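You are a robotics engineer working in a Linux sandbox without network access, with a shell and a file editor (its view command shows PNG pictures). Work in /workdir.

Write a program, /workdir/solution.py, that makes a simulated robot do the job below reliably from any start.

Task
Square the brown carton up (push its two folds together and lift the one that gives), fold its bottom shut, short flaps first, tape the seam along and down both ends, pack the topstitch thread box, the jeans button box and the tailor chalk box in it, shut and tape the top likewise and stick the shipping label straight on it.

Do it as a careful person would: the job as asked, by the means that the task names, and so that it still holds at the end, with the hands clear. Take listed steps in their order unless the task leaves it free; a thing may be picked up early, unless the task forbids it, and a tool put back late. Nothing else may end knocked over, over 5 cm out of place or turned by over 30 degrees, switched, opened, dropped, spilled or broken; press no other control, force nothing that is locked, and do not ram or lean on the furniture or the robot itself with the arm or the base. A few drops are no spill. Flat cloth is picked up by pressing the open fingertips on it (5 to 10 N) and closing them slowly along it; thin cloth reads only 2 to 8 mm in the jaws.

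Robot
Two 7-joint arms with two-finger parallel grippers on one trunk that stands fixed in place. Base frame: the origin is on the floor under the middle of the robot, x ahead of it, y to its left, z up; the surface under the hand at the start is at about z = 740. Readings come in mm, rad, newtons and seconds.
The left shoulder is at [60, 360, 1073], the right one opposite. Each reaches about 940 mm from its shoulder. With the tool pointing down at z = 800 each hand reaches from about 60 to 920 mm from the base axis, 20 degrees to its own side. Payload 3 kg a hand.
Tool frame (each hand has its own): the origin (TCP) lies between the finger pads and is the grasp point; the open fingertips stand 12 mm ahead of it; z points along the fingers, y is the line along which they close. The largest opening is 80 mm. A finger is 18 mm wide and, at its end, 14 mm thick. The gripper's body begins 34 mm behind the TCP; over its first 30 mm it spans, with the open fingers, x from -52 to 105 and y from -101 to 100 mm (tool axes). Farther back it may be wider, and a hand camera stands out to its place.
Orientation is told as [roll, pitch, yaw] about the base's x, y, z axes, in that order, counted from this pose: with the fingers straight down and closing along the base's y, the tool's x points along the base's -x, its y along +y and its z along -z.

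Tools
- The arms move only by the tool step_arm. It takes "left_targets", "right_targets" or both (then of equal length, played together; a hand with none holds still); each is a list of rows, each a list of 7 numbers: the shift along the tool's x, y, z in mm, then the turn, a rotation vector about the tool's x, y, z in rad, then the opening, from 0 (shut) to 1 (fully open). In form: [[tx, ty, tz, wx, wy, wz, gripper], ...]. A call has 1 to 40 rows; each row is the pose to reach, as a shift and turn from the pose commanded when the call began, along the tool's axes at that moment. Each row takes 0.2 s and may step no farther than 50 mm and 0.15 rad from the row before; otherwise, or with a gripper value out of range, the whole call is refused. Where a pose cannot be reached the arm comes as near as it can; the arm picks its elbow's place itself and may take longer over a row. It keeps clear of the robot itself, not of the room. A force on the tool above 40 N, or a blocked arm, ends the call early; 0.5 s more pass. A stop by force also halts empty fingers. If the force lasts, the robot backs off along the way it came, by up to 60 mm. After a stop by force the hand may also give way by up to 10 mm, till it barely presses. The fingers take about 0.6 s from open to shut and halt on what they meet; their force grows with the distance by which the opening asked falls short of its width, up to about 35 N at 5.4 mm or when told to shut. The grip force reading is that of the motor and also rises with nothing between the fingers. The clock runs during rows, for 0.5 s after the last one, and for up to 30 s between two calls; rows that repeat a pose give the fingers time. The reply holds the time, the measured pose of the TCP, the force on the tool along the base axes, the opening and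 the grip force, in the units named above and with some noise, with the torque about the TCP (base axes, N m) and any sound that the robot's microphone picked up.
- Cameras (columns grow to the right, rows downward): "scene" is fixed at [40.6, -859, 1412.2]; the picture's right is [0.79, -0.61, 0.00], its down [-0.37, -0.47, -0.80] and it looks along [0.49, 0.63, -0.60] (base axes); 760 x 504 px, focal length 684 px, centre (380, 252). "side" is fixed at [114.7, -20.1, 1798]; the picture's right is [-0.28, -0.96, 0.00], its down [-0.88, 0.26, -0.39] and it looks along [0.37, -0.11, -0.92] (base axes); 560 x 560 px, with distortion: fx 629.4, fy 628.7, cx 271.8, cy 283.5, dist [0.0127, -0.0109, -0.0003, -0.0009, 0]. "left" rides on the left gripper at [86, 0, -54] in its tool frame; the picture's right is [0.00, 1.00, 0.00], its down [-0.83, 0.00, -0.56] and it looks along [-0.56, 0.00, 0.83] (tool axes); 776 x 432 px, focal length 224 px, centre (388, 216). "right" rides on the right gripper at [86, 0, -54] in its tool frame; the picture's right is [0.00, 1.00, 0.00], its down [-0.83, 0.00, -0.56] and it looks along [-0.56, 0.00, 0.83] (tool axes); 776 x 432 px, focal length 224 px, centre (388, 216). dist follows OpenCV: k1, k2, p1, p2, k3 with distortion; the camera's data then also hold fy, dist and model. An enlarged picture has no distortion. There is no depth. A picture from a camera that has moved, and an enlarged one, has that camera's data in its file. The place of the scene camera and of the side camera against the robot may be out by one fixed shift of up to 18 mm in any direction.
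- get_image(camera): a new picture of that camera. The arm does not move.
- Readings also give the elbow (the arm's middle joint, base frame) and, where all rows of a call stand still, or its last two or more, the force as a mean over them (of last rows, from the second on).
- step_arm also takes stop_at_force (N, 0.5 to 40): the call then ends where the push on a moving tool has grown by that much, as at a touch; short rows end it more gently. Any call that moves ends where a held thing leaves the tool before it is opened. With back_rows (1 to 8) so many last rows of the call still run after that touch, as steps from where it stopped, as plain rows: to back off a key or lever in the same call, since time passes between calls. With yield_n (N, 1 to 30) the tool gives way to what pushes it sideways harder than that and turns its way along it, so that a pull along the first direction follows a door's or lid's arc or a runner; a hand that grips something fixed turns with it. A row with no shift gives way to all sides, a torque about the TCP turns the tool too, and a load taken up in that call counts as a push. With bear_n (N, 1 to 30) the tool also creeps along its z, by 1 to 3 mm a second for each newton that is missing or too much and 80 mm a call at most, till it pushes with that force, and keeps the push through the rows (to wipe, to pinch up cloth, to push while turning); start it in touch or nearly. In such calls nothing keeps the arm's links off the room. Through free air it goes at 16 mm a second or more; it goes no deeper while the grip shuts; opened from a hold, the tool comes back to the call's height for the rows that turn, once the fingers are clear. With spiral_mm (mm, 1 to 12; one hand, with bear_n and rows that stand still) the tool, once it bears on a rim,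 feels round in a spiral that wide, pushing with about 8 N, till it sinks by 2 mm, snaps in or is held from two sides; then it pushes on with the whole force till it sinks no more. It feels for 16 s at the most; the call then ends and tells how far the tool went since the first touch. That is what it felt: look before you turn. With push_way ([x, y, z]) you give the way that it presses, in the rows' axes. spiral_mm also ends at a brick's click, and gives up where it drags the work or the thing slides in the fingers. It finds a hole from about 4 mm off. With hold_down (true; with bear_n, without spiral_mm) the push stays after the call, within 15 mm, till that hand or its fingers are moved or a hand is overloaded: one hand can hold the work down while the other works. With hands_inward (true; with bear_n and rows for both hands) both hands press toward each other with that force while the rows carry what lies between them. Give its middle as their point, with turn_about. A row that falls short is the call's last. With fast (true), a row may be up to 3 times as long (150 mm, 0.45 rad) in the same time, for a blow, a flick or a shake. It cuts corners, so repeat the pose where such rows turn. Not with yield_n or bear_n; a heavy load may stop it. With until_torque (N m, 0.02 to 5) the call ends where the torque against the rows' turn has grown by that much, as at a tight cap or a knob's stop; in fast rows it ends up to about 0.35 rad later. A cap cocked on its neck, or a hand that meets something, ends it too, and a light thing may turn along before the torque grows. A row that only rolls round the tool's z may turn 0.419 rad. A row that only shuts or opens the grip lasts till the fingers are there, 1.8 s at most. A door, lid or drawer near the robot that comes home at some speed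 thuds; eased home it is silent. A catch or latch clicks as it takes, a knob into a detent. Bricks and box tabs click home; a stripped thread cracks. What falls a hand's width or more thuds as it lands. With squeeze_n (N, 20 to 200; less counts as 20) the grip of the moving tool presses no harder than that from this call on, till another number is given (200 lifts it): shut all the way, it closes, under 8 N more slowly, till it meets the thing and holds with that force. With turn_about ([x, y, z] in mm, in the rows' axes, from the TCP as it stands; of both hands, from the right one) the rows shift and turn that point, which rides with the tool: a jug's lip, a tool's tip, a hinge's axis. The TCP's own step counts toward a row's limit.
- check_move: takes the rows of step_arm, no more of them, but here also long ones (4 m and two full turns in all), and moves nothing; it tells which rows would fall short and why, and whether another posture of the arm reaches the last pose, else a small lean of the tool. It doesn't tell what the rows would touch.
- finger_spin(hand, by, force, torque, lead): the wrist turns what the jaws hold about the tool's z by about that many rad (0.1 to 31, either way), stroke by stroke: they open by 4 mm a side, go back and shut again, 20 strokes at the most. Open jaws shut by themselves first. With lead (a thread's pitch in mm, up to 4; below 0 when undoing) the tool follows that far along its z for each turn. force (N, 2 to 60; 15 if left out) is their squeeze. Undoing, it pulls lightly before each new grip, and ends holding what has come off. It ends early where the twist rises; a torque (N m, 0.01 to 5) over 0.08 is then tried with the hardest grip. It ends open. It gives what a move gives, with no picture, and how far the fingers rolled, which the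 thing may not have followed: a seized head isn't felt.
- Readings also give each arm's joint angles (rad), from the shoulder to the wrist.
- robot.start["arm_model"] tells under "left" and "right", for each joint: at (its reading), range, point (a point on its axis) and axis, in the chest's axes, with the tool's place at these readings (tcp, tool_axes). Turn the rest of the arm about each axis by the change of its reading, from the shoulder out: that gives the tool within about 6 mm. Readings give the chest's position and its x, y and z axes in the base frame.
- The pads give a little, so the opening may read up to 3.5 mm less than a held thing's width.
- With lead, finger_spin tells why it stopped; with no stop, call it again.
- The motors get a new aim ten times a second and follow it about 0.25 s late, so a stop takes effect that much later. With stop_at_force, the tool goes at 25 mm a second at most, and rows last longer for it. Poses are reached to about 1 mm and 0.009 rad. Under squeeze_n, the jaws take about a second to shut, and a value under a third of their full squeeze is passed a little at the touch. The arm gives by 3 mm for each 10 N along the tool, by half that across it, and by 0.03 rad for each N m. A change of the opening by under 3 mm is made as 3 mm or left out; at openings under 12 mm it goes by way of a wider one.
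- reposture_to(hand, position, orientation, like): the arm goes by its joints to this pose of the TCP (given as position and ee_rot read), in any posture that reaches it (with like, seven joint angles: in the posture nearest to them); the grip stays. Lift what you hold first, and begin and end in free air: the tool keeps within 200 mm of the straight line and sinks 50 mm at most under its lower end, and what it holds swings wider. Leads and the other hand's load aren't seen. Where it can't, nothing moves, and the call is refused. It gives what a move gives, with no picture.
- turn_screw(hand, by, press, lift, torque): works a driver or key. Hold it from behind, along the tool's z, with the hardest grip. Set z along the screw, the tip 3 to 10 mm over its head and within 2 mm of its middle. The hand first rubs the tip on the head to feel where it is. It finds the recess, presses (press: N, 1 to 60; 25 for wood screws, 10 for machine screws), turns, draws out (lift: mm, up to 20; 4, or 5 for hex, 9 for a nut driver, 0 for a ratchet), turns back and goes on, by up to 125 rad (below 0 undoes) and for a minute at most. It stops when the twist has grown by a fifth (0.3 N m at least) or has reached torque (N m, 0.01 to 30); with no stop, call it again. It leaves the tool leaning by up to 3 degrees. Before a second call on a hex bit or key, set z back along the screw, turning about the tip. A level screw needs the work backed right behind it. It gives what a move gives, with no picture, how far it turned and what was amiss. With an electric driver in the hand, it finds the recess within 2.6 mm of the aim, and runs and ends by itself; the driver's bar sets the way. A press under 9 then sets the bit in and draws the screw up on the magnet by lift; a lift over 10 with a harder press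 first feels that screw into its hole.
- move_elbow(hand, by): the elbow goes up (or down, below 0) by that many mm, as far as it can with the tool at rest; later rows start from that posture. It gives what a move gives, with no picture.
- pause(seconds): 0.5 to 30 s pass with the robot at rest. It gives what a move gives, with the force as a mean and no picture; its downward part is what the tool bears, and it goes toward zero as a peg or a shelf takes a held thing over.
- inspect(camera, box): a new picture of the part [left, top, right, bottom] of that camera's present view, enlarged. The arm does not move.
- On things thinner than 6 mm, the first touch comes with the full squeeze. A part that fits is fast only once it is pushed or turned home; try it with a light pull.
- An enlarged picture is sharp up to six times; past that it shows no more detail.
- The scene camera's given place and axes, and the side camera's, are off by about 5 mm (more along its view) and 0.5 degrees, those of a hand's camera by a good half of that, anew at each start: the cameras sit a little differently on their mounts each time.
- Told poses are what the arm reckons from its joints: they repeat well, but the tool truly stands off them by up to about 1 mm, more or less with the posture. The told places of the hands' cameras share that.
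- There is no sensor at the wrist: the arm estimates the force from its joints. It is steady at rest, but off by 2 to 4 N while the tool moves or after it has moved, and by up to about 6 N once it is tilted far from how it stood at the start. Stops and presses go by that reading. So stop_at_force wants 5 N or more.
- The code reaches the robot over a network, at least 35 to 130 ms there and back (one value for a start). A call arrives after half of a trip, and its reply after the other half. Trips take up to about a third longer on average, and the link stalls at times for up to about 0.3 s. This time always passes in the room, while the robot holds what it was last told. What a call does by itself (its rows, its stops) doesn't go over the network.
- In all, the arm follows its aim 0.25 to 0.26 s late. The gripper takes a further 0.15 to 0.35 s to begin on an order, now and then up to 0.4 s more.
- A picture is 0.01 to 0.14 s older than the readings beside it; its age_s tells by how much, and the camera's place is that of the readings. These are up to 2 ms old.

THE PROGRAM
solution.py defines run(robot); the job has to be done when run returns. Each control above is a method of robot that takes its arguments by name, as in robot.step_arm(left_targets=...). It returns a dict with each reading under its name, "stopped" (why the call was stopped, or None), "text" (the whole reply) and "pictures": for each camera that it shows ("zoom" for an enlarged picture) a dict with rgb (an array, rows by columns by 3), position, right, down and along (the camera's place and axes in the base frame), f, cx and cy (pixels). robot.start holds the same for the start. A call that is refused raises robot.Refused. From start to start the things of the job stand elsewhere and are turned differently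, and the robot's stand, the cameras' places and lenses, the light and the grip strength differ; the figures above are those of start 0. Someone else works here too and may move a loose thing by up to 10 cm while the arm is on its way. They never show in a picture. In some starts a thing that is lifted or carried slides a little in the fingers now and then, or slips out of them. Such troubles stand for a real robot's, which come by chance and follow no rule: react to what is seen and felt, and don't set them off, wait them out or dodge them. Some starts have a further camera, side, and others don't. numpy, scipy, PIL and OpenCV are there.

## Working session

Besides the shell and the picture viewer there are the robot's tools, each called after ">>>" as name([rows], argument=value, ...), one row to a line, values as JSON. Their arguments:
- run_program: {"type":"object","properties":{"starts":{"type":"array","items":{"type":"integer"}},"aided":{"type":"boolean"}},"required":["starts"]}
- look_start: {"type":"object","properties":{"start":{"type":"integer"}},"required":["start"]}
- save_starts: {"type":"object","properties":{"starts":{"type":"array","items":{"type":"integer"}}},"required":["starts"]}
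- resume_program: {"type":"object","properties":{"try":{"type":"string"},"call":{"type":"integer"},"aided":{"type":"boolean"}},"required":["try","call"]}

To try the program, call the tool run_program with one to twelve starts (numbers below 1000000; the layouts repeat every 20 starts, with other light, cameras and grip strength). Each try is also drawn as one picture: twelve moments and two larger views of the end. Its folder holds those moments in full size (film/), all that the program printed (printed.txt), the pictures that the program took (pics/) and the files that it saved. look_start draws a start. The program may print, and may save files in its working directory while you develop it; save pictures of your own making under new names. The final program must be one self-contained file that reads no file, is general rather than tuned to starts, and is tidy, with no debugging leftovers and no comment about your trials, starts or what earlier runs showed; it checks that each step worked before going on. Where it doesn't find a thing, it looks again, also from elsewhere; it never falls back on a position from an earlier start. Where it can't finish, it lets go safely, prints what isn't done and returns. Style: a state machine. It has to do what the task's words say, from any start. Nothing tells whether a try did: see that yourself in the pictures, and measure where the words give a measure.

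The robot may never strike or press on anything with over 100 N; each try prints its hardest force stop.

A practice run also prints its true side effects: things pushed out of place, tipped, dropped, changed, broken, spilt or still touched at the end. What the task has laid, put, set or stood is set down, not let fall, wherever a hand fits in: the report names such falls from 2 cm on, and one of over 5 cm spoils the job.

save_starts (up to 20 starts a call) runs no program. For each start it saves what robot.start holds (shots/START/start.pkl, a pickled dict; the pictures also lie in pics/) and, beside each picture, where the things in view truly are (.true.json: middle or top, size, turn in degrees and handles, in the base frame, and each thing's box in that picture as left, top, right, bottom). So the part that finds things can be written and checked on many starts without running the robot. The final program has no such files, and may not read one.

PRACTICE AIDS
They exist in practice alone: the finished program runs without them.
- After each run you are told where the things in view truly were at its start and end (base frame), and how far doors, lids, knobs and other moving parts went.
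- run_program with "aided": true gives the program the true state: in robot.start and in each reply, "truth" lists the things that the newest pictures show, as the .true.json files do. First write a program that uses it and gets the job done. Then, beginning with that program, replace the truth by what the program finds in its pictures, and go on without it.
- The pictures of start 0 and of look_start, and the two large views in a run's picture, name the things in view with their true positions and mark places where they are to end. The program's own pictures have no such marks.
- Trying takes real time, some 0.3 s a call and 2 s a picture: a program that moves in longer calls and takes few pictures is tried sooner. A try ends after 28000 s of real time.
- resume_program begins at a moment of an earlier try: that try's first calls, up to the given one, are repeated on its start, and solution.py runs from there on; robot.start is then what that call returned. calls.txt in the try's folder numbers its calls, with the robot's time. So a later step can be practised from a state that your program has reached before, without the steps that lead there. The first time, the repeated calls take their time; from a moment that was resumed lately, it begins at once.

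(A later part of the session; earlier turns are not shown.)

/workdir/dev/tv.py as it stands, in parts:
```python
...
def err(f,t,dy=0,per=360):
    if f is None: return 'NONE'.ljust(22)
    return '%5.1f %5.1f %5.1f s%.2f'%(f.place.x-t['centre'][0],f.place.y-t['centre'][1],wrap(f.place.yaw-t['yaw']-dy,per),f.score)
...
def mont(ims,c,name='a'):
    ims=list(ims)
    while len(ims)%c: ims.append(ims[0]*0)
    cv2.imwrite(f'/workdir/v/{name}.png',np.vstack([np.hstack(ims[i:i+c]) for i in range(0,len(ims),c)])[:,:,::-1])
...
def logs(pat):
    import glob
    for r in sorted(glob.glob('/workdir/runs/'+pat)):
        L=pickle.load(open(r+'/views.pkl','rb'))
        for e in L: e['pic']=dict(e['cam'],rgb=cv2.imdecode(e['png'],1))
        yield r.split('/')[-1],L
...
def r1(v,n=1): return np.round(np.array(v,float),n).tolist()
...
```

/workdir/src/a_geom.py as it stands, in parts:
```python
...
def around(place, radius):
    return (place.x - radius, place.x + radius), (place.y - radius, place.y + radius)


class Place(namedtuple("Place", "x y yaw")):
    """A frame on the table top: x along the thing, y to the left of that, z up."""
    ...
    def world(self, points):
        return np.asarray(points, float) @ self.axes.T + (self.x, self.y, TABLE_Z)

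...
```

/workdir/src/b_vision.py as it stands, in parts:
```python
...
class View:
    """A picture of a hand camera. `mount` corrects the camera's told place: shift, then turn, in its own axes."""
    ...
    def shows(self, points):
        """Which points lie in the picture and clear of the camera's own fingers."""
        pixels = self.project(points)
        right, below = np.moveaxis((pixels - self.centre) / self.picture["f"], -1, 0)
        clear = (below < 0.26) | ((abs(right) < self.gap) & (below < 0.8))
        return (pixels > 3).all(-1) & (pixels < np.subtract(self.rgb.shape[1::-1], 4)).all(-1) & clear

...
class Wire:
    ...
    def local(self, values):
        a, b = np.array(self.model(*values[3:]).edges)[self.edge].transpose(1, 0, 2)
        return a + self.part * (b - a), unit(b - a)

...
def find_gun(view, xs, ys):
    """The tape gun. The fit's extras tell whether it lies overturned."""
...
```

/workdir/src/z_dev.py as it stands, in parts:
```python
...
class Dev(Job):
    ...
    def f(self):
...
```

```bash
cd /workdir; cat dev/build; cat dev/sub; cat dev/mock.py; cat dev/tv.py; cat dev/t33.py; for s in 14 18 46; do echo == $s; cat runs/072_start$s/printed.txt | cut -c1-260 | head -70; done
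```

```text
#!/usr/bin/env python3
# build [final] [stop=a,b] [truth=1] [maxfail=n] [resume=runs/xxx:call]
import sys,re,pickle,py_compile
o=dict(a.split('=') if '=' in a else (a,1) for a in sys.argv[1:])
s=''.join(open(f'/workdir/src/{f}.py').read() for f in ('a_geom','b_vision','c_arms','d_paths','e_job'))
if 'final' in o:
    s=re.sub(r'\n +self\.note\(.*','',s).replace('''
    def note(self, *words):
        pass
''','')
else:
    states=sorted(set(re.findall(r'return "(\w+)"',s)+re.findall(r'else "(\w+)"\n',s)+['survey'])-{'done'})
    res='None'
    if 'resume' in o:
        d,n=o['resume'].split(':'); S=pickle.load(open(f'/workdir/runs/{d}/snap.pkl','rb')); res='(%s,%s)'%(n,re.sub(r",'survey':<function.*?0x\w+>",'',S[max(k for k in S if k<=int(n))]))
    s+='\nSTATES=%r; STOP=%r; VERBOSE=%s; MAXFAIL=%s; RESUME=%s\n'%(states,o.get('stop','').split(','),o.get('v',0),o.get('maxfail',2),res)+open('/workdir/src/z_dev.py').read()
if 'exp' in o: s+=open('/workdir/dev/%s.py'%o['exp']).read()
open('/workdir/solution.py','w').write(s); 
try: compile(s,'solution.py','exec')
except SyntaxError as e: print('SYNTAX',e.lineno,e.msg,(e.text or '')[:150])
#!/usr/bin/env python3
# sub file  (stdin: blocks "<<<<\nold\n====\nnew\n>>>>"), each old must match exactly once
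import sys,re
t=sys.stdin.read(); f=None
for m in re.finditer(r'^@@ (?:src/)?(\w+)(?:\.py)?$|^<<<<\n(.*?)^====\n(.*?)^>>>>$',t,re.S|re.M):
    if m.group(1): f='/workdir/src/'+m.group(1)+'.py'; continue
    s=open(f).read(); old,new=m.group(2),m.group(3)
    if '\n....\n' in old:
        a,b=old.split('\n....\n'); 
        if s.count(a)!=1: print('FAIL start',s.count(a),a[:70]); continue
        i=s.index(a); j=s.find(b,i+len(a))
        if j<0: print('FAIL end',b[:70]); continue
        s=s[:i]+new+s[j+len(b):]
    else:
        if s.count(old)!=1: old,new=old[:-1],new[:-1]
        if s.count(old)!=1: print('FAIL',s.count(old),old[:70]); continue
        s=s.replace(old,new)
    open(f,'w').write(s)
# runs solution.py against a kinematic mock with scripted perception; catches Python errors. args: layout [fail-probability seed]
import pickle,sys,os,json,numpy as np,random,io,contextlib
src=open('/workdir/solution.py').read(); G={}; exec(src,G); globals().update(G)
LAY={s%20:{k:Place(*map(float,v)) for k,v in l.items()} for s,l in pickle.load(open('/workdir/data/lay.pkl','rb')).items()}
S0=pickle.load(open('/workdir/shots/7/start.pkl','rb')); os.makedirs('/tmp/mock',exist_ok=True); os.chdir('/tmp/mock')
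TRUE=list({e['name']:e for e in pickle.load(open('/workdir/runs/065_start7/views.pkl','rb'))[-1]['truth'].values()}.values())
def trial(lay,P,seed):
    rnd=random.Random(seed); L=dict(LAY[lay]); W=dict(angle=2,short=0,long=0,tape=False); job=[None]
    class Robot:
        class Refused(Exception): pass
        start=dict(S0)
        def __init__(s): s.r={k:v for k,v in S0.items() if k!='pictures'}; s.r.update(text='',stopped=None)
        def rep(s,**k): return {**s.r,'text':'heard: rip' if rnd.random()<.0 else '','truth':TRUE,**k}
        def set(s,h,p,R): s.r[h+'_position']=list(p); s.r[h+'_ee_rot']=Rotation.from_matrix(R@down(0)).as_euler('xyz')
        def step_arm(s,**a):
            for h in HANDS:
                rows=a.get(h+'_targets')
                if not rows: continue
                assert len(rows)<=40; prev=np.zeros(6)
                for r in np.array(rows):
                    assert norm(r[:3]-prev[:3])<=50.01 and norm(rotvec(Rotation.from_rotvec(prev[3:6]).as_matrix().T@Rotation.from_rotvec(r[3:6]).as_matrix()))<=.1501,(r,prev); prev=r
                R=Rotation.from_euler('xyz',s.r[h+'_ee_rot']).as_matrix()@down(0)
                s.set(h,s.r[h+'_position']+R@r[:3],R@Rotation.from_rotvec(r[3:6]).as_matrix())
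                j=job[0]; fr=sys._getframe(); names=[]
                while fr: names.append(fr.f_code.co_name); nm=fr.f_locals.get('name'); names+=[nm] if isinstance(nm,str) else []; fr=fr.f_back
                if r[6]>0: s.r[h+'_grip_width']=80*r[6]
                elif 'take' in names or 'label' in names:
                    s.r[h+'_grip_width']=22 if 'take_gun' in names else next((GOODS[n].size[1] for n in names if n in GOODS),0.4 if 'label' in names else 3)
            if rnd.random()<P: return s.rep(stopped='x',text=rnd.choice(['stopped','the held thing left the tool']))
            if a.get('stop_at_force') and ('square_up' in names and len(a)==2 and a['stop_at_force']==6): return s.rep(stopped='t',text='as much as was asked')
            return s.rep()
        def reposture_to(s,hand,position,orientation,like): s.set(hand,position,Rotation.from_euler('xyz',orientation).as_matrix()@down(0)); return s.rep()
        def pause(s,seconds): return s.rep()
        def get_image(s,camera): return s.rep(pictures={camera:S0['pictures'][camera]})
        def inspect(s,camera,box): return s.rep(pictures={'zoom':S0['pictures'][camera]})
    class Wi: share=1
    F=lambda p: None if rnd.random()<3*P else Fit(p,[],.9,[Wi])
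    init=Job.__init__
    def spy(self,r): init(self,r); job[0]=self
    G['Job'].__init__=spy
    def cur(n): return job[0].things.get(n,L[n])
    for n in FINDERS: G['FINDERS'][n]=lambda *a,n=n,**k:F(cur(n))
    def progress(state,**new):
        if rnd.random()>3*P and state in CALLED: W.update(new); CALLED.discard(state)
    CALLED=set()
    def lying(*a):
        progress('square_up',angle=90); return None if rnd.random()<3*P else Lying(cur('flat'),W['angle'],.9)
    def carton(views,guess,stance):
        progress('turn_over',short=0,long=0,tape=False); progress('flare',long=-40); progress('short_flaps',short=96); progress('long_flaps',long=52)
        return None if rnd.random()<3*P else Carton(guess,0,(W['short'],)*2,(W['long'],)*2,.9)
    def sealed(views,guess,stance): return None if rnd.random()<3*P else Carton(guess,0,(90,90),(90,90),.9)
    pause=Arms.pause
    def sp(self,seconds=.6):
        if seconds>2: CALLED.add(sys._getframe(1).f_code.co_name)
        pause(self,seconds)
    G['Arms'].pause=sp
    to=Job.turn_over
    def turn(self): r=to(self); W.update(short=0,long=0); return r
    G['Job'].turn_over=turn
    G.update(find_table=lambda v:L['table'],find_leaflet=lambda *a:L.get('leaflet'),find_pads=lambda *a:None,calibrate=lambda s,p:({h:np.zeros(6) for h in HANDS},{n:f.place for _,n,f in s}),
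      find_lying=lying,find_carton=carton,find_sealed=sealed,tape_share=lambda *a:float(rnd.random()>3*P),find_good=lambda v,n,*a:F(job[0].carton_place.moved(turn=-90)),
      find_stuck_label=lambda v,p:F(p.moved(25,34)))
    exec(open('/workdir/dev/mock_more.py').read(),{**globals(),**locals()})
    out=io.StringIO()
    if 'FAILS' in G: G['FAILS'].clear(); G['JOB'].clear(); G['LOG'].clear(); G['MAXFAIL']=999
    try:
        with contextlib.redirect_stdout(out),contextlib.redirect_stderr(out): G['run'](Robot())
    finally: G['Job'].__init__=init; G['Arms'].pause=pause; G['Job'].turn_over=to
    t=out.getvalue()
    print(lay,P,seed,'ERROR '+t[t.index('Traceback'):][:900] if 'Traceback' in t else 'ok '+str([l[:70] for l in t.splitlines() if 'Not done' in l]),t[-60:].strip().splitlines()[-1:])
for a in sys.argv[1:] or ['7,0,0']:
    l,p,s=a.split(','); trial(int(l),float(p),int(s))
import pickle,sys,time
for f in ('a_geom','b_vision'): exec(open(f'/workdir/src/{f}.py').read())
np.set_printoptions(precision=1,suppress=True,linewidth=170)
M0=np.zeros(6)
def err(f,t,dy=0,per=360):
    if f is None: return 'NONE'.ljust(22)
    return '%5.1f %5.1f %5.1f s%.2f'%(f.place.x-t['centre'][0],f.place.y-t['centre'][1],wrap(f.place.yaw-t['yaw']-dy,per),f.score)
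def draw(view,model,vals,im=None,col=(0,255,0)):
    im=view.picture['rgb'].copy() if im is None else im
    for u,v in Wire(view,model,np.array(vals,float)).pixels(np.array(vals,float)): cv2.circle(im,(int(u*16),int(v*16)),10,col,-1,cv2.LINE_AA,4)
    return im
def mont(ims,c,name='a'):
    ims=list(ims)
    while len(ims)%c: ims.append(ims[0]*0)
    cv2.imwrite(f'/workdir/v/{name}.png',np.vstack([np.hstack(ims[i:i+c]) for i in range(0,len(ims),c)])[:,:,::-1])
def data():
    for s in range(20,40):
        if s!=37: yield s,pickle.load(open(f'/workdir/data/s{s}.pkl','rb'))

def logs(pat):
    import glob
    for r in sorted(glob.glob('/workdir/runs/'+pat)):
        L=pickle.load(open(r+'/views.pkl','rb'))
        for e in L: e['pic']=dict(e['cam'],rgb=cv2.imdecode(e['png'],1))
        yield r.split('/')[-1],L
def true_things(T):
    P = lambda n, dy=0: Place(*T[n]["centre"][:2], T[n]["yaw"] + dy) if n in T else None
    return dict(gun=P("red tape gun"), label=P("shipping label", 90), flat=P("brown carton"), **{n: P(n) for n in GOODS})
def r1(v,n=1): return np.round(np.array(v,float),n).tolist()
def diff(a, b, per=360): return r1([a.x - b.x, a.y - b.y, wrap(a.yaw - b.yaw, per)]) if a and b else None
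def true_carton(T, stance):
    e = "bottom" if stance[0] > 100 else "top"
    F = {n: T[f"{n} {e} flap"] for n in ("front", "back", "left", "right")}; P = {n: np.array(f["pivot"], float) for n, f in F.items()}
    c = (P["front"] + P["back"]) / 2; d = P["right"] - P["left"]; place = Place(c[0], c[1], np.degrees(np.arctan2(d[1], d[0]))).facing(-36)
    L = {n: place.local(p) for n, p in P.items()}
    s = sorted(("left", "right"), key=lambda n: L[n][0]); l = sorted(("front", "back"), key=lambda n: L[n][1])
    return place, [np.degrees((L[l[1]][0] - L[l[0]][0]) / 154)]+[F[n]["now"] for n in s+l]
def pairs(pat):
    for r,L in logs(pat):
        for a,b in zip(L,L[1:]):
            if a['hand']=='left' and b['hand']=='right' and b['n']==a['n']+1 and a['state']!='survey':
                yield r,b,[View(e['pic'],e['mount'],e['opening']) for e in (a,b)]
exec(open('/workdir/dev/tv.py').read())
ims=[]
for r,L in logs(sys.argv[1]):
    for e in L:
        t=e['truth'].get('red tape gun')
        if t and t['tilt']>20 and 'red tape gun' in e['seen'] and e['hand']=='right':
            v=View(e['pic'],e['mount'],e['opening']); P=Place(*t['centre'][:2],t['yaw'])
            if not v.shows(P.world((0,0,50))): continue
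            f=find_gun(v,*around(P,200)); print(r,e['n'],r1(P.local(v.eye),0),err(f,t),f and f.extras)
== 14
[0] survey   table [441.0, -823.0, 0.0] leaflet [921.0, -249.0, -2.0]
   err [2.  1.  1.2]
[17] park_gun grip 35.0    [25] SLID gun [[-10, 29, 51], [-19, 1, 52]] w 0.0
   [25] ['stopped in row 5 (right hand): the held thing left the tool; the commanded pose is now the measured one']
       ([422.3, 290.5, 1120.7], [0.9, 0.5, 1.3], [0.18, -0.57, 0.0, 2.49, 0.01, 1.26, 0.18]) ([609.0, -667.9, 814.3], [1.3, 2.5, -0.2], [-0.74, 0.59, 0.22, 2.07, 0.23, 0.27, -0.88])
park_gun: what the hand held slipped out
[31][47] place_flat lying [561, -191, -69, 2]    drag to [600.0, -230.0, -105.0]
[56] lying [606, -225, -104, 2] s0.57 err [3.3, 3.0, 0.1, 0.4] [64] square_up[77] lying [606, -225, -104, 90] [85] stand_up   work place [540.0, -260.0, 18.0]
[94] short_flaps[104][110] long_flaps[122][132][138] tape <r> <rr> <r> <rrrrr> <r> <r> <rr> <s>[176]   carton [540.6, -261.4, 19.1] [2, 90, 90, 90, 90] s0.69 err [-2.9, -0.9, 0.3, 0.4]
   tape 100 94 100
[186] turn_over   carton [540.3, -261.6, 19.0] [1, 90, 90, 90, 90] s0.69 err [-3.2, -1.1, 0.2, 0.4]
   work place [540.0, -270.0, 18.0]
[201] flare[212][218] pack[229]   packed topstitch thread box [-2,-4,0] 90
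[252]   packed tailor chalk box [-3,-6,0] -84
[274]   packed jeans button box [-8,-1,0] 90
[296][296] short_flaps[305][311] long_flaps[322][332][338] tape <r> <rr> <r> <rrrrrr> <r> <r> <rrsr> <s>[376]   tape 100 100 100
[386] labellabel: reposture_to was refused: it found no way there; nothing moved
[395]label: reposture_to was refused: it found no way there; nothing moved
[403]label: reposture_to was refused: it found no way there; nothing moved
[411]Traceback (most recent call last):
  File "solution.py", line 766, in travel
    reply = self.call("reposture_to", hand=hand, position=pose.p.tolist(),
                      orientation=Rotation.from_matrix(pose.R @ down(0)).as_euler("xyz").tolist(),
                      like=[float(q) for q in posture or upright_posture(hand, pose)])
  File "solution.py", line 1780, in call
    r = _call(self, control, **a)
  File "solution.py", line 678, in call
    raise Setback(f"{control} was refused: {refusal}") from None
<run_path>.Setback: reposture_to was refused: it found no way there; nothing moved
stopped
END t=876 calls=418 fails=['park_gun', 'label', 'label', 'label', 'label']
== 18
[0] survey   table [246.0, -736.0, 0.0] leaflet [642.0, -130.0, -4.0]
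   err [1.6 1.  0.4]
[20] park_gun grip 23.0 [32] place_flat lying [345, -49, -87, 2]    drag to [470.0, -150.0, -90.0]
[41] lying [466, -150, -90, 2] [49] square_up[62] lying [467, -150, -90, 90] [70] stand_up   work place [480.0, -290.0, 18.0]
[79] short_flaps[89][95] long_flaps[107][117][123] tape <r> <r> <r> <rrrrrr> <r> <r> <rs>[159]   tape 100 100 19
   [177] SLID gun [[131, -44, 181], [112, -89, 192]] w 0.0
   [177] ['heard: thud', 'stopped in row 7 (right hand): the held thing left the tool; the commanded pose is now the measured one']
       ([421.6, 289.9, 1120.5], [0.4, 0.0, 2.3], [0.2, -0.57, -0.01, 2.49, 0.0, 1.26, 0.19]) ([464.9, -648.8, 984.0], [-0.2, 0.3, 0.5], [-0.87, -0.1, 0.22, 2.5, 0.43, 0.56, -1.09])
tape: what the hand held slipped out
   [179] SLID gun [[144, -48, 182], [118, -101, 197]] w 0.0
[183]   tape 100 100 6
tape: the gun is nowhere to be seen
[216]   tape 100 100 19
tape: the gun is nowhere to be seen
[248]   tape 100 100 6
tape: the gun is nowhere to be seen
[280]   tape 100 100 19
Traceback (most recent call last):
  File "solution.py", line 1848, in close_look
    p = Job.close_look(self, name, *a); e = diff(p, true_things(TR)[name], 180 if name in GOODS else 360) or [0]
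  File "solution.py", line 1186, in close_look
    self.things[name] = found.place.facing(place.yaw, 180 if name in GOODS else 360) if found else self.search(name)
                                                                                                   ~~~~~~~~~~~^^^^^^
  File "solution.py", line 1177, in search
    raise Setback(f"the {name} is nowhere to be seen")
<run_path>.Setback: the gun is nowhere to be seen
stopped
END t=575 calls=311 fails=['tape', 'tape', 'tape', 'tape', 'tape']
== 46
[0] survey   table [243.0, -778.0, 0.0] leaflet [715.0, -272.0, 0.0]
   err [1.5 2.2 0.8]
[18] park_gun grip 30.3 [30] place_flat lying [429, -121, -84, 2]    drag to [480.0, -190.0, -90.0]
[39] lying [479, -188, -91, 2] [47] square_up[60] lying [480, -190, -90, 91] [68] stand_up   work place [490.0, -270.0, 18.0]
[77] short_flaps[87][93] long_flaps[105][115][121] tape <r> <rr> <r> <rrrrrrr> <r> <r> <rr> <s>[159]   tape 100 100 100
[169] turn_over   work place [490.0, -270.0, 18.0]
[184] flare[195][201] pack[212]   [228] SLID topstitch thread box [[-2, -1, 6]] w 48.6
   packed topstitch thread box [0,-2,0] -90
[235]   [249] SLID tailor chalk box [[-1, 0, 6]] w 51.7
   packed tailor chalk box [4,1,0] -89
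[257]   packed jeans button box [0,0,0] 89
[280][280] short_flaps[289][295] long_flaps[305][315][321] tape   [329] SLID gun [[93, -58, 183], [71, -109, 205]] w 0.0
   [329] ['heard: thud', 'stopped in row 7 (right hand): the held thing left the tool; the commanded pose is now the measured one']
       ([406.4, -129.1, 1172.4], [-2.8, -0.1, 0.2], [1.1, -0.04, -0.15, 1.93, 0.03, 1.0, -0.11]) ([463.3, -690.6, 983.7], [-1.2, -0.6, 0.7], [-0.93, -0.03, 0.22, 2.41, 0.41, 0.59, -1.13])
tape: what the hand held slipped out
   [331] SLID gun [[99, -64, 196], [53, -132, 216]] w 0.0
[335]tape: the gun is nowhere to be seen
[365]tape: the gun is nowhere to be seen
[394]tape: the gun is nowhere to be seen
[423]Traceback (most recent call last):
  File "solution.py", line 1848, in close_look
    p = Job.close_look(self, name, *a); e = diff(p, true_things(TR)[name], 180 if name in GOODS else 360) or [0]
  File "solution.py", line 1186, in close_look
    self.things[name] = found.place.facing(place.yaw, 180 if name in GOODS else 360) if found else self.search(name)
                                                                                                   ~~~~~~~~~~~^^^^^^
  File "solution.py", line 1177, in search
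    raise Setback(f"the {name} is nowhere to be seen")
<run_path>.Setback: the gun is nowhere to be seen
stopped
END t=916 calls=451 fails=['tape', 'tape', 'tape', 'tape', 'tape']
```

```bash
cd /workdir; python3 - <<'E'
exec(open('/workdir/dev/tv.py').read())
ims=[]
for pat,n in (('072_start18',184),('072_start46',336)):
    for r,L in logs(pat):
        for e in L:
            t=e['truth'].get('red tape gun')
            if t and t['tilt']>20 and e['hand']=='right' and 'red tape gun' in e['seen']:
                print(r,e['n'],e['pic']['rgb'].shape,{k:v for k,v in t.items() if k in('centre','yaw','tilt','size','handles','axes')}, e['table'])
                if e['pic']['rgb'].shape==(432,776,3) and len(ims)<(2 if '18' in pat else 4): ims.append(e['pic']['rgb'])
mont(ims,2)
E
```

```text
072_start18 193 (432, 776, 3) {'centre': [415.0, -683.0, 767.0], 'size': [307.0, 125.0, 58.0], 'yaw': 62.0, 'tilt': 175, 'handles': [[356.0, -757.0, 761.0]]} (246.0, np.float64(-736.0), 0)
072_start18 225 (432, 776, 3) {'centre': [397.0, -679.0, 768.0], 'size': [307.0, 125.0, 58.0], 'yaw': 60.0, 'tilt': 174, 'handles': [[335.0, -751.0, 761.0]]} (246.0, np.float64(-736.0), 0)
072_start18 257 (432, 776, 3) {'centre': [382.0, -677.0, 767.0], 'size': [307.0, 125.0, 58.0], 'yaw': 57.0, 'tilt': 176, 'handles': [[318.0, -746.0, 761.0]]} (246.0, np.float64(-736.0), 0)
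072_start18 289 (432, 776, 3) {'centre': [365.0, -673.0, 767.0], 'size': [307.0, 125.0, 58.0], 'yaw': 55.0, 'tilt': 176, 'handles': [[298.0, -739.0, 761.0]]} (246.0, np.float64(-736.0), 0)
072_start46 342 (432, 776, 3) {'centre': [460.0, -737.0, 767.0], 'size': [307.0, 125.0, 58.0], 'yaw': 78.0, 'tilt': 176, 'handles': [[423.0, -824.0, 761.0]]} (243.0, np.float64(-778.0), 0)
072_start46 371 (432, 776, 3) {'centre': [443.0, -739.0, 767.0], 'size': [307.0, 125.0, 58.0], 'yaw': 75.0, 'tilt': 175, 'handles': [[402.0, -824.0, 761.0]]} (243.0, np.float64(-778.0), 0)
072_start46 400 (432, 776, 3) {'centre': [425.0, -740.0, 767.0], 'size': [307.0, 125.0, 58.0], 'yaw': 73.0, 'tilt': 176, 'handles': [[380.0, -824.0, 761.0]]} (243.0, np.float64(-778.0), 0)
072_start46 429 (432, 776, 3) {'centre': [408.0, -741.0, 767.0], 'size': [307.0, 125.0, 58.0], 'yaw': 71.0, 'tilt': 176, 'handles': [[361.0, -823.0, 761.0]]} (243.0, np.float64(-778.0), 0)
```

View /workdir/v/a.png

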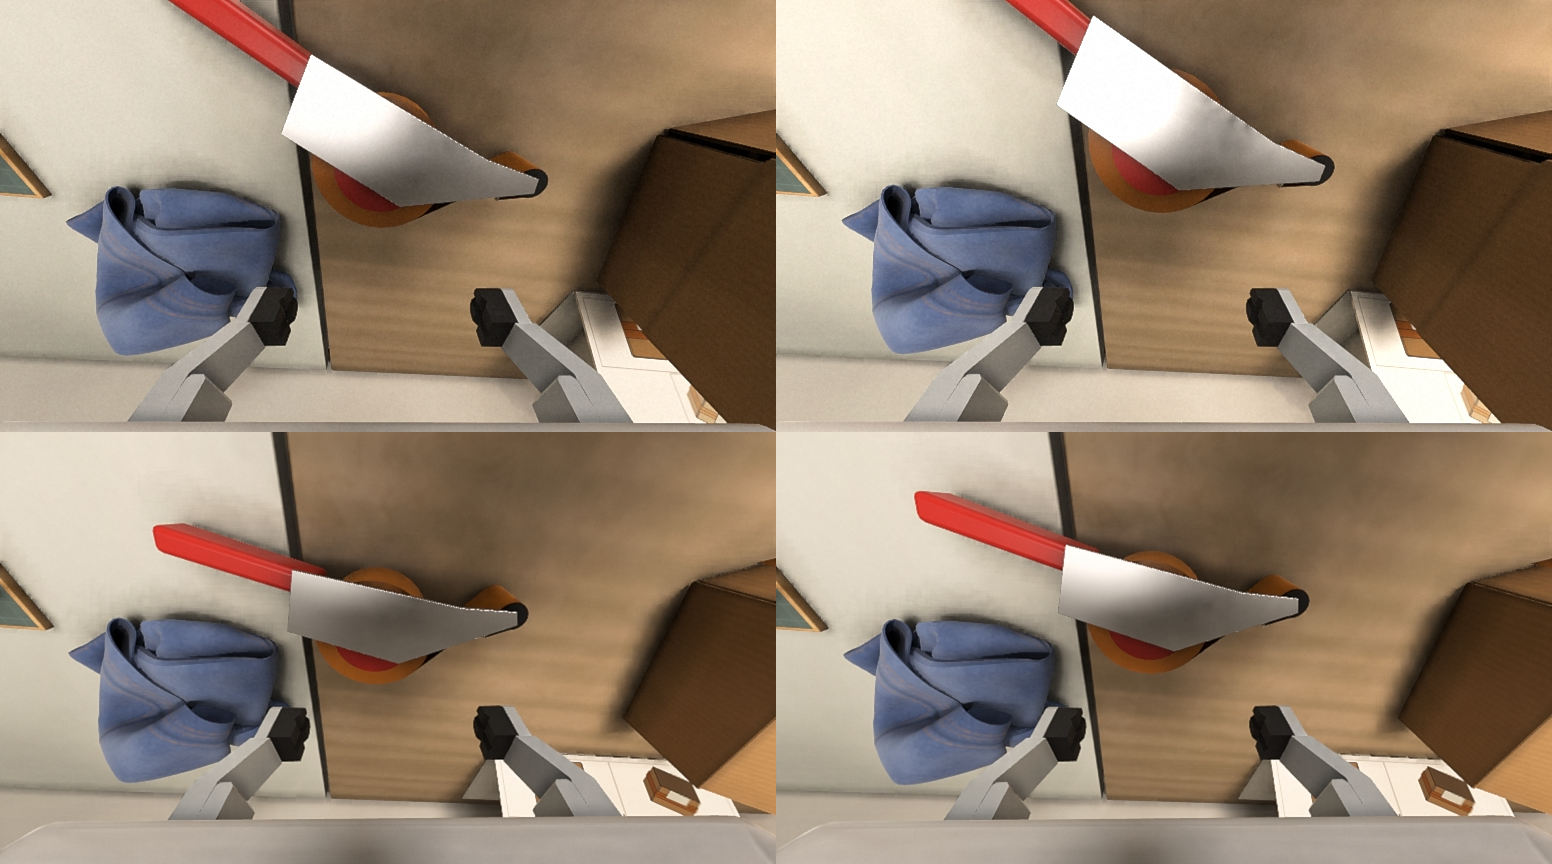

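```bash
cd /workdir; sed -n '366,374p' runs/072_start41/calls.txt | cut -c1-300; cat runs/072_start41/printed.txt | cut -c1-220 | tail -8; cat runs/072_start45/printed.txt | cut -c1-220 | head -30; cat runs/072_start44/printed.txt | cut -c1-200 | head; cat dev/col.py | head -60; cat dev/t24.py
```

```text
366 772.7 s step_arm
367 773.7 s step_arm
368 776.2 s step_arm
369 778.2 s step_arm
370 786.8 s step_arm
371 788.3 s step_arm
372 789.5 s pause
373 791.9 s step_arm
374 795.7 s step_arm
pack: the tailor chalk box had to be slid free first
[259]   packed tailor chalk box [2,4,0] 90
[281]   packed jeans button box [5,1,0] -90
[303][303] short_flaps[312][318] long_flaps[329][339][345] tape <r> <rr> <r> <rrrrr>   [370] ['the right upper arm leant on something, up to 14 N', 'heard: rip']
 <r> <rr> <s>[381]   tape 100 100 100
[391] label[416] press_label   label [33,38,0] -2 99
   label [34,38,0] -1 100
[439] return_gunEND t=927 calls=447 fails=['pack']
[0] survey   table [243.0, -826.0, 0.0] leaflet [703.0, -272.0, -8.0]
   err [1.  2.4 0.5]
[18] park_gun grip 26.1 [30] place_flat lying [434, -123, -110, 2]    drag to [460.0, -190.0, -80.0]
[39] lying [454, -190, -82, 2] [47] square_up[60] lying [454, -194, -82, 90] [68] stand_up   work place [490.0, -270.0, 18.0]
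[77] short_flaps[87][93] long_flaps[105][115][121] tape <r> <rr> <r> <rrrrrr> <r> <r> <rr> <s>   [153] SLID gun [[6, -1, 16], [7, -1, 14]] w 22.8
[157]   tape 100 100 62
   [174] ['stopped in row 3 (right hand): the held thing left the tool; the commanded pose is now the measured one']
       ([421.7, 290.1, 1120.7], [-1.0, 1.0, -0.5], [0.18, -0.57, 0.0, 2.49, 0.01, 1.26, 0.18]) ([461.6, -737.8, 813.5], [-0.3, 0.7, 1.0], [-1.24, 0.48, 0.45, 2.33, 0.18, 0.21, -1.12])
tape: what the hand held slipped out
[180]   tape 100 100 62
 <r> <rr> <r> <rrrrr> <r> <r> <rr> <s>[226]   tape 100 100 75
 <r> <rr> <r> <rrrrrrr> <r> <r> <rr> <s>[272]   tape 100 100 75
   [289] ['stopped in row 3 (right hand): the held thing left the tool; the commanded pose is now the measured one']
       ([422.4, 289.7, 1120.6], [-1.9, 0.8, -0.5], [0.2, -0.57, -0.01, 2.49, 0.0, 1.25, 0.19]) ([462.0, -738.9, 813.9], [-0.3, -0.1, 0.4], [-1.24, 0.48, 0.45, 2.32, 0.18, 0.22, -1.13])
tape: what the hand held slipped out
[295]   tape 100 100 75
 <r> <rr> <r> <rrrrrr> <r> <r> <rr> <s>[339]   tape 100 100 62
 <r> <rr> <r> <rrrrrr> <r> <r> <r> <s>Not done: the step 'tape' kept failing, and the steps after it are left out.
[385] return_gun[401]END t=883 calls=410 fails=['tape', 'tape']
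[0] survey   table [321.0, -931.0, 0.0] leaflet [809.0, -385.0, -2.0]
   err [1.6 2.8 0.5]
[18] park_gun grip 29.7 [30] place_flatTraceback (most recent call last):
  File "solution.py", line 1310, in place_flat
    flat, room = self.remembered(self.see_lying).place, squaring_room()
                 ~~~~~~~~~~~~~~~^^^^^^^^^^^^^^^^
  File "solution.py", line 1204, in remembered
    result = look()
  File "solution.py", line 1839, in see_lying
    e = diff(f.place, t) + [r1(f.angle - TR["right wall"]["now"])] if t else [0]
exec(open('/workdir/dev/lib0.py').read())
st=pickle.load(open('/workdir/shots/7/start.pkl','rb')); K={h:Kin(st,h) for h in ('left','right')}
def caps(k,q,gun=False):
    p,R,A,P=k.fk(q); S=P[1]; E=P[3]; W=P[5]; sg=np.sign(k.ax[0][2])
    up=A[2]*sg; fa=A[4]*sg; j6=-A[5]; x,y,z=R.T
    return {'col':(S-Z*333,S,62),'sh':(S-A[1]*72,S+A[1]*72,58),'up':(S,S+up*230,60),'up2':(S+up*230,E,60),'el':(E-A[3]*55,E+A[3]*55,57),
      'fa':(W-fa*290,W-fa*190,57),'fa2':(W-fa*190+j6*30,W+j6*88,43),'wr':(W,W+j6*80,50),'j7':(p-z*245,p-z*140,48),
      'bulge':(p-z*132,p-z*132+(y-x)*0.707*62,26),'hand':(p-z*62-y*75,p-z*62+y*75,29),'hand2':(p-z*90-y*70,p-z*90+y*70,26),'cam':(p-z*67-x*32,p-z*67+x*92,24),'fing':(p-y*45,p+y*45,13),
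      **({'handle':(p+x*92,p-x*20,16),'roll':(p-x*82+y*26,p-x*82+y*26,58),'nose':(p-x*82,p-x*187-y*33,26)} if gun else {})}
def sd(a,b):
    t=np.linspace(0,1,9)[:,None]; A=a[0]+t*(a[1]-a[0]); d=b[1]-b[0]; u=np.clip((A-b[0])@d/(d@d+1e-9),0,1)[:,None]
    return np.linalg.norm(A-b[0]-u*d,axis=1).min()-a[2]-b[2]
def clear(c1,c2): return min((round(sd(a,b)),n,m) for n,a in c1.items() for m,b in c2.items())
def own(c): return clear({n:c[n] for n in c if n in('hand','hand2','cam','handle','j7','wr','bulge')},{n:c[n] for n in('col','sh','up')})
def low(c): return min((round(min(a[0][2],a[1][2])-a[2]),n) for n,a in c.items() if n not in('col','fing'))
def r1(q): return np.round(q,2).tolist()
exec(open('/workdir/dev/t8.py').read().split('for W in')[0]); exec(open('/workdir/src/e_job.py').read())
LAY={s%20:{k:Place(*map(float,v)) for k,v in l.items()} for s,l in pickle.load(open('data/lay.pkl','rb')).items()}
def dense(ways,start):
    a=Arms.__new__(Arms); a.aim=start; return list(a.steps(ways,300,50))
def check(W,st):
    gw=lambda t:gun_way(st,t)
    w=placed([gw(t) for t in TAPE_FAR_CORNER[-1:]+TAPE_TOP+TAPE_NEAR_CORNER+TAPE_NEAR_END+TAPE_CUT]+[gw((-165,40,30)),gw((-60, 80, 10, -150))],W)
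    w=dense(w[1:],{'right':w[0]['right']._replace(opening=0)}); q=up('right',w[0]['right']); mm=(9,); ow=(999,); okk=True
    for way in w:
        p=way['right']; ok,m,Q=sweep(K['right'],[(p.p,p.R)],q); q=Q[-1]; okk&=ok; mm=min(mm,(round(float(m[0]),2),int(m[1]))); ow=min(ow,own(caps(K['right'],q,False)))
    near=[placed([gw(t)],W)[0]['right'] for t in (TAPE_NEAR_CORNER[1],TAPE_CUT[-1])]
    return okk,mm,ow,[round(wrist_room(p)) for p in near]
if __name__=='__main__':
  l=LAY[18]; j=Job.__new__(Job); j.table=l['table']; j.things={k:v for k,v in l.items() if k not in('table','flat','gun')}; print(l)
  for yaw in (6,10,14,18,22,26):
    P=[p for p in map(Place._make, grid(span(400, 610, 10), span(-340, -180, 10), [yaw])) if p.x>j.table.x+95 and suits_arms(p,BOTTOM_UP)]
    R=taping_room(BOTTOM_UP); c=sorted([(round(clearance(p.world(R),j.blocks())),tuple(map(int,p))) for p in P],reverse=True)[:3]
    for g,p in c: print(g,p,check(Place(*p),BOTTOM_UP))
  for W in [(490,-270,18),(480,-290,18),(460,-270,27),(490,-250,10)]: print(W,check(Place(*W),BOTTOM_UP),check(Place(*W),UPRIGHT))
```

```bash
cd /workdir; python3 - <<'E'
exec(open('/workdir/dev/tv.py').read())
for pat in ('072_start18','072_start46'):
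  for r,L in logs(pat):
    for e in L:
        t=e['truth'].get('red tape gun')
        if t and t['tilt']>20 and e['n']<(226 if '18' in pat else 372):
            v=View(e['pic'],e['mount'],e['opening']); P=Place(*t['centre'][:2],t['yaw'])
            if not v.shows(P.world((0,0,50))): continue
            t0=time.time(); f=find_gun(v,*around(P,300)); print(r,e['n'],e['hand'],e['pic']['rgb'].shape,r1(P.local(v.eye),0),err(f,t),f and f.extras,round(time.time()-t0,1))
E
```

```text
072_start18 187 left (432, 776, 3) [518.0, 337.0, 489.0]  -4.0   2.4  -0.4 s0.54 True 1.3
072_start18 193 right (432, 776, 3) [2.0, 54.0, 221.0]  -0.8  -1.4   0.4 s0.76 True 1.3
072_start18 201 right (432, 776, 3) [217.0, 182.0, 434.0]  -3.0   3.7   0.6 s0.68 True 1.3
072_start18 210 left (432, 776, 3) [651.0, 307.0, 442.0] NONE                   None 1.3
072_start18 219 left (432, 776, 3) [507.0, 346.0, 489.0]  -3.8   5.2   1.5 s0.53 True 1.3
072_start18 225 right (432, 776, 3) [5.0, 36.0, 220.0]  -1.6  -2.4  -0.7 s0.80 True 1.3
072_start46 339 left (432, 776, 3) [654.0, 251.0, 467.0]   2.4  -1.3   0.5 s0.69 True 1.3
072_start46 342 right (432, 776, 3) [16.0, 98.0, 227.0]  -0.5  -2.5  -0.1 s0.75 True 1.4
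072_start46 350 right (432, 776, 3) [257.0, 167.0, 441.0]  -2.0  -1.4   1.0 s0.65 True 1.4
072_start46 359 left (432, 776, 3) [709.0, 183.0, 443.0]   1.4   0.5   1.2 s0.69 True 1.4
072_start46 368 left (432, 776, 3) [652.0, 260.0, 467.0]  -0.0   1.4   0.4 s0.66 True 1.3
072_start46 371 right (432, 776, 3) [16.0, 83.0, 227.0]  -1.4  -1.2   1.0 s0.77 True 1.4
```

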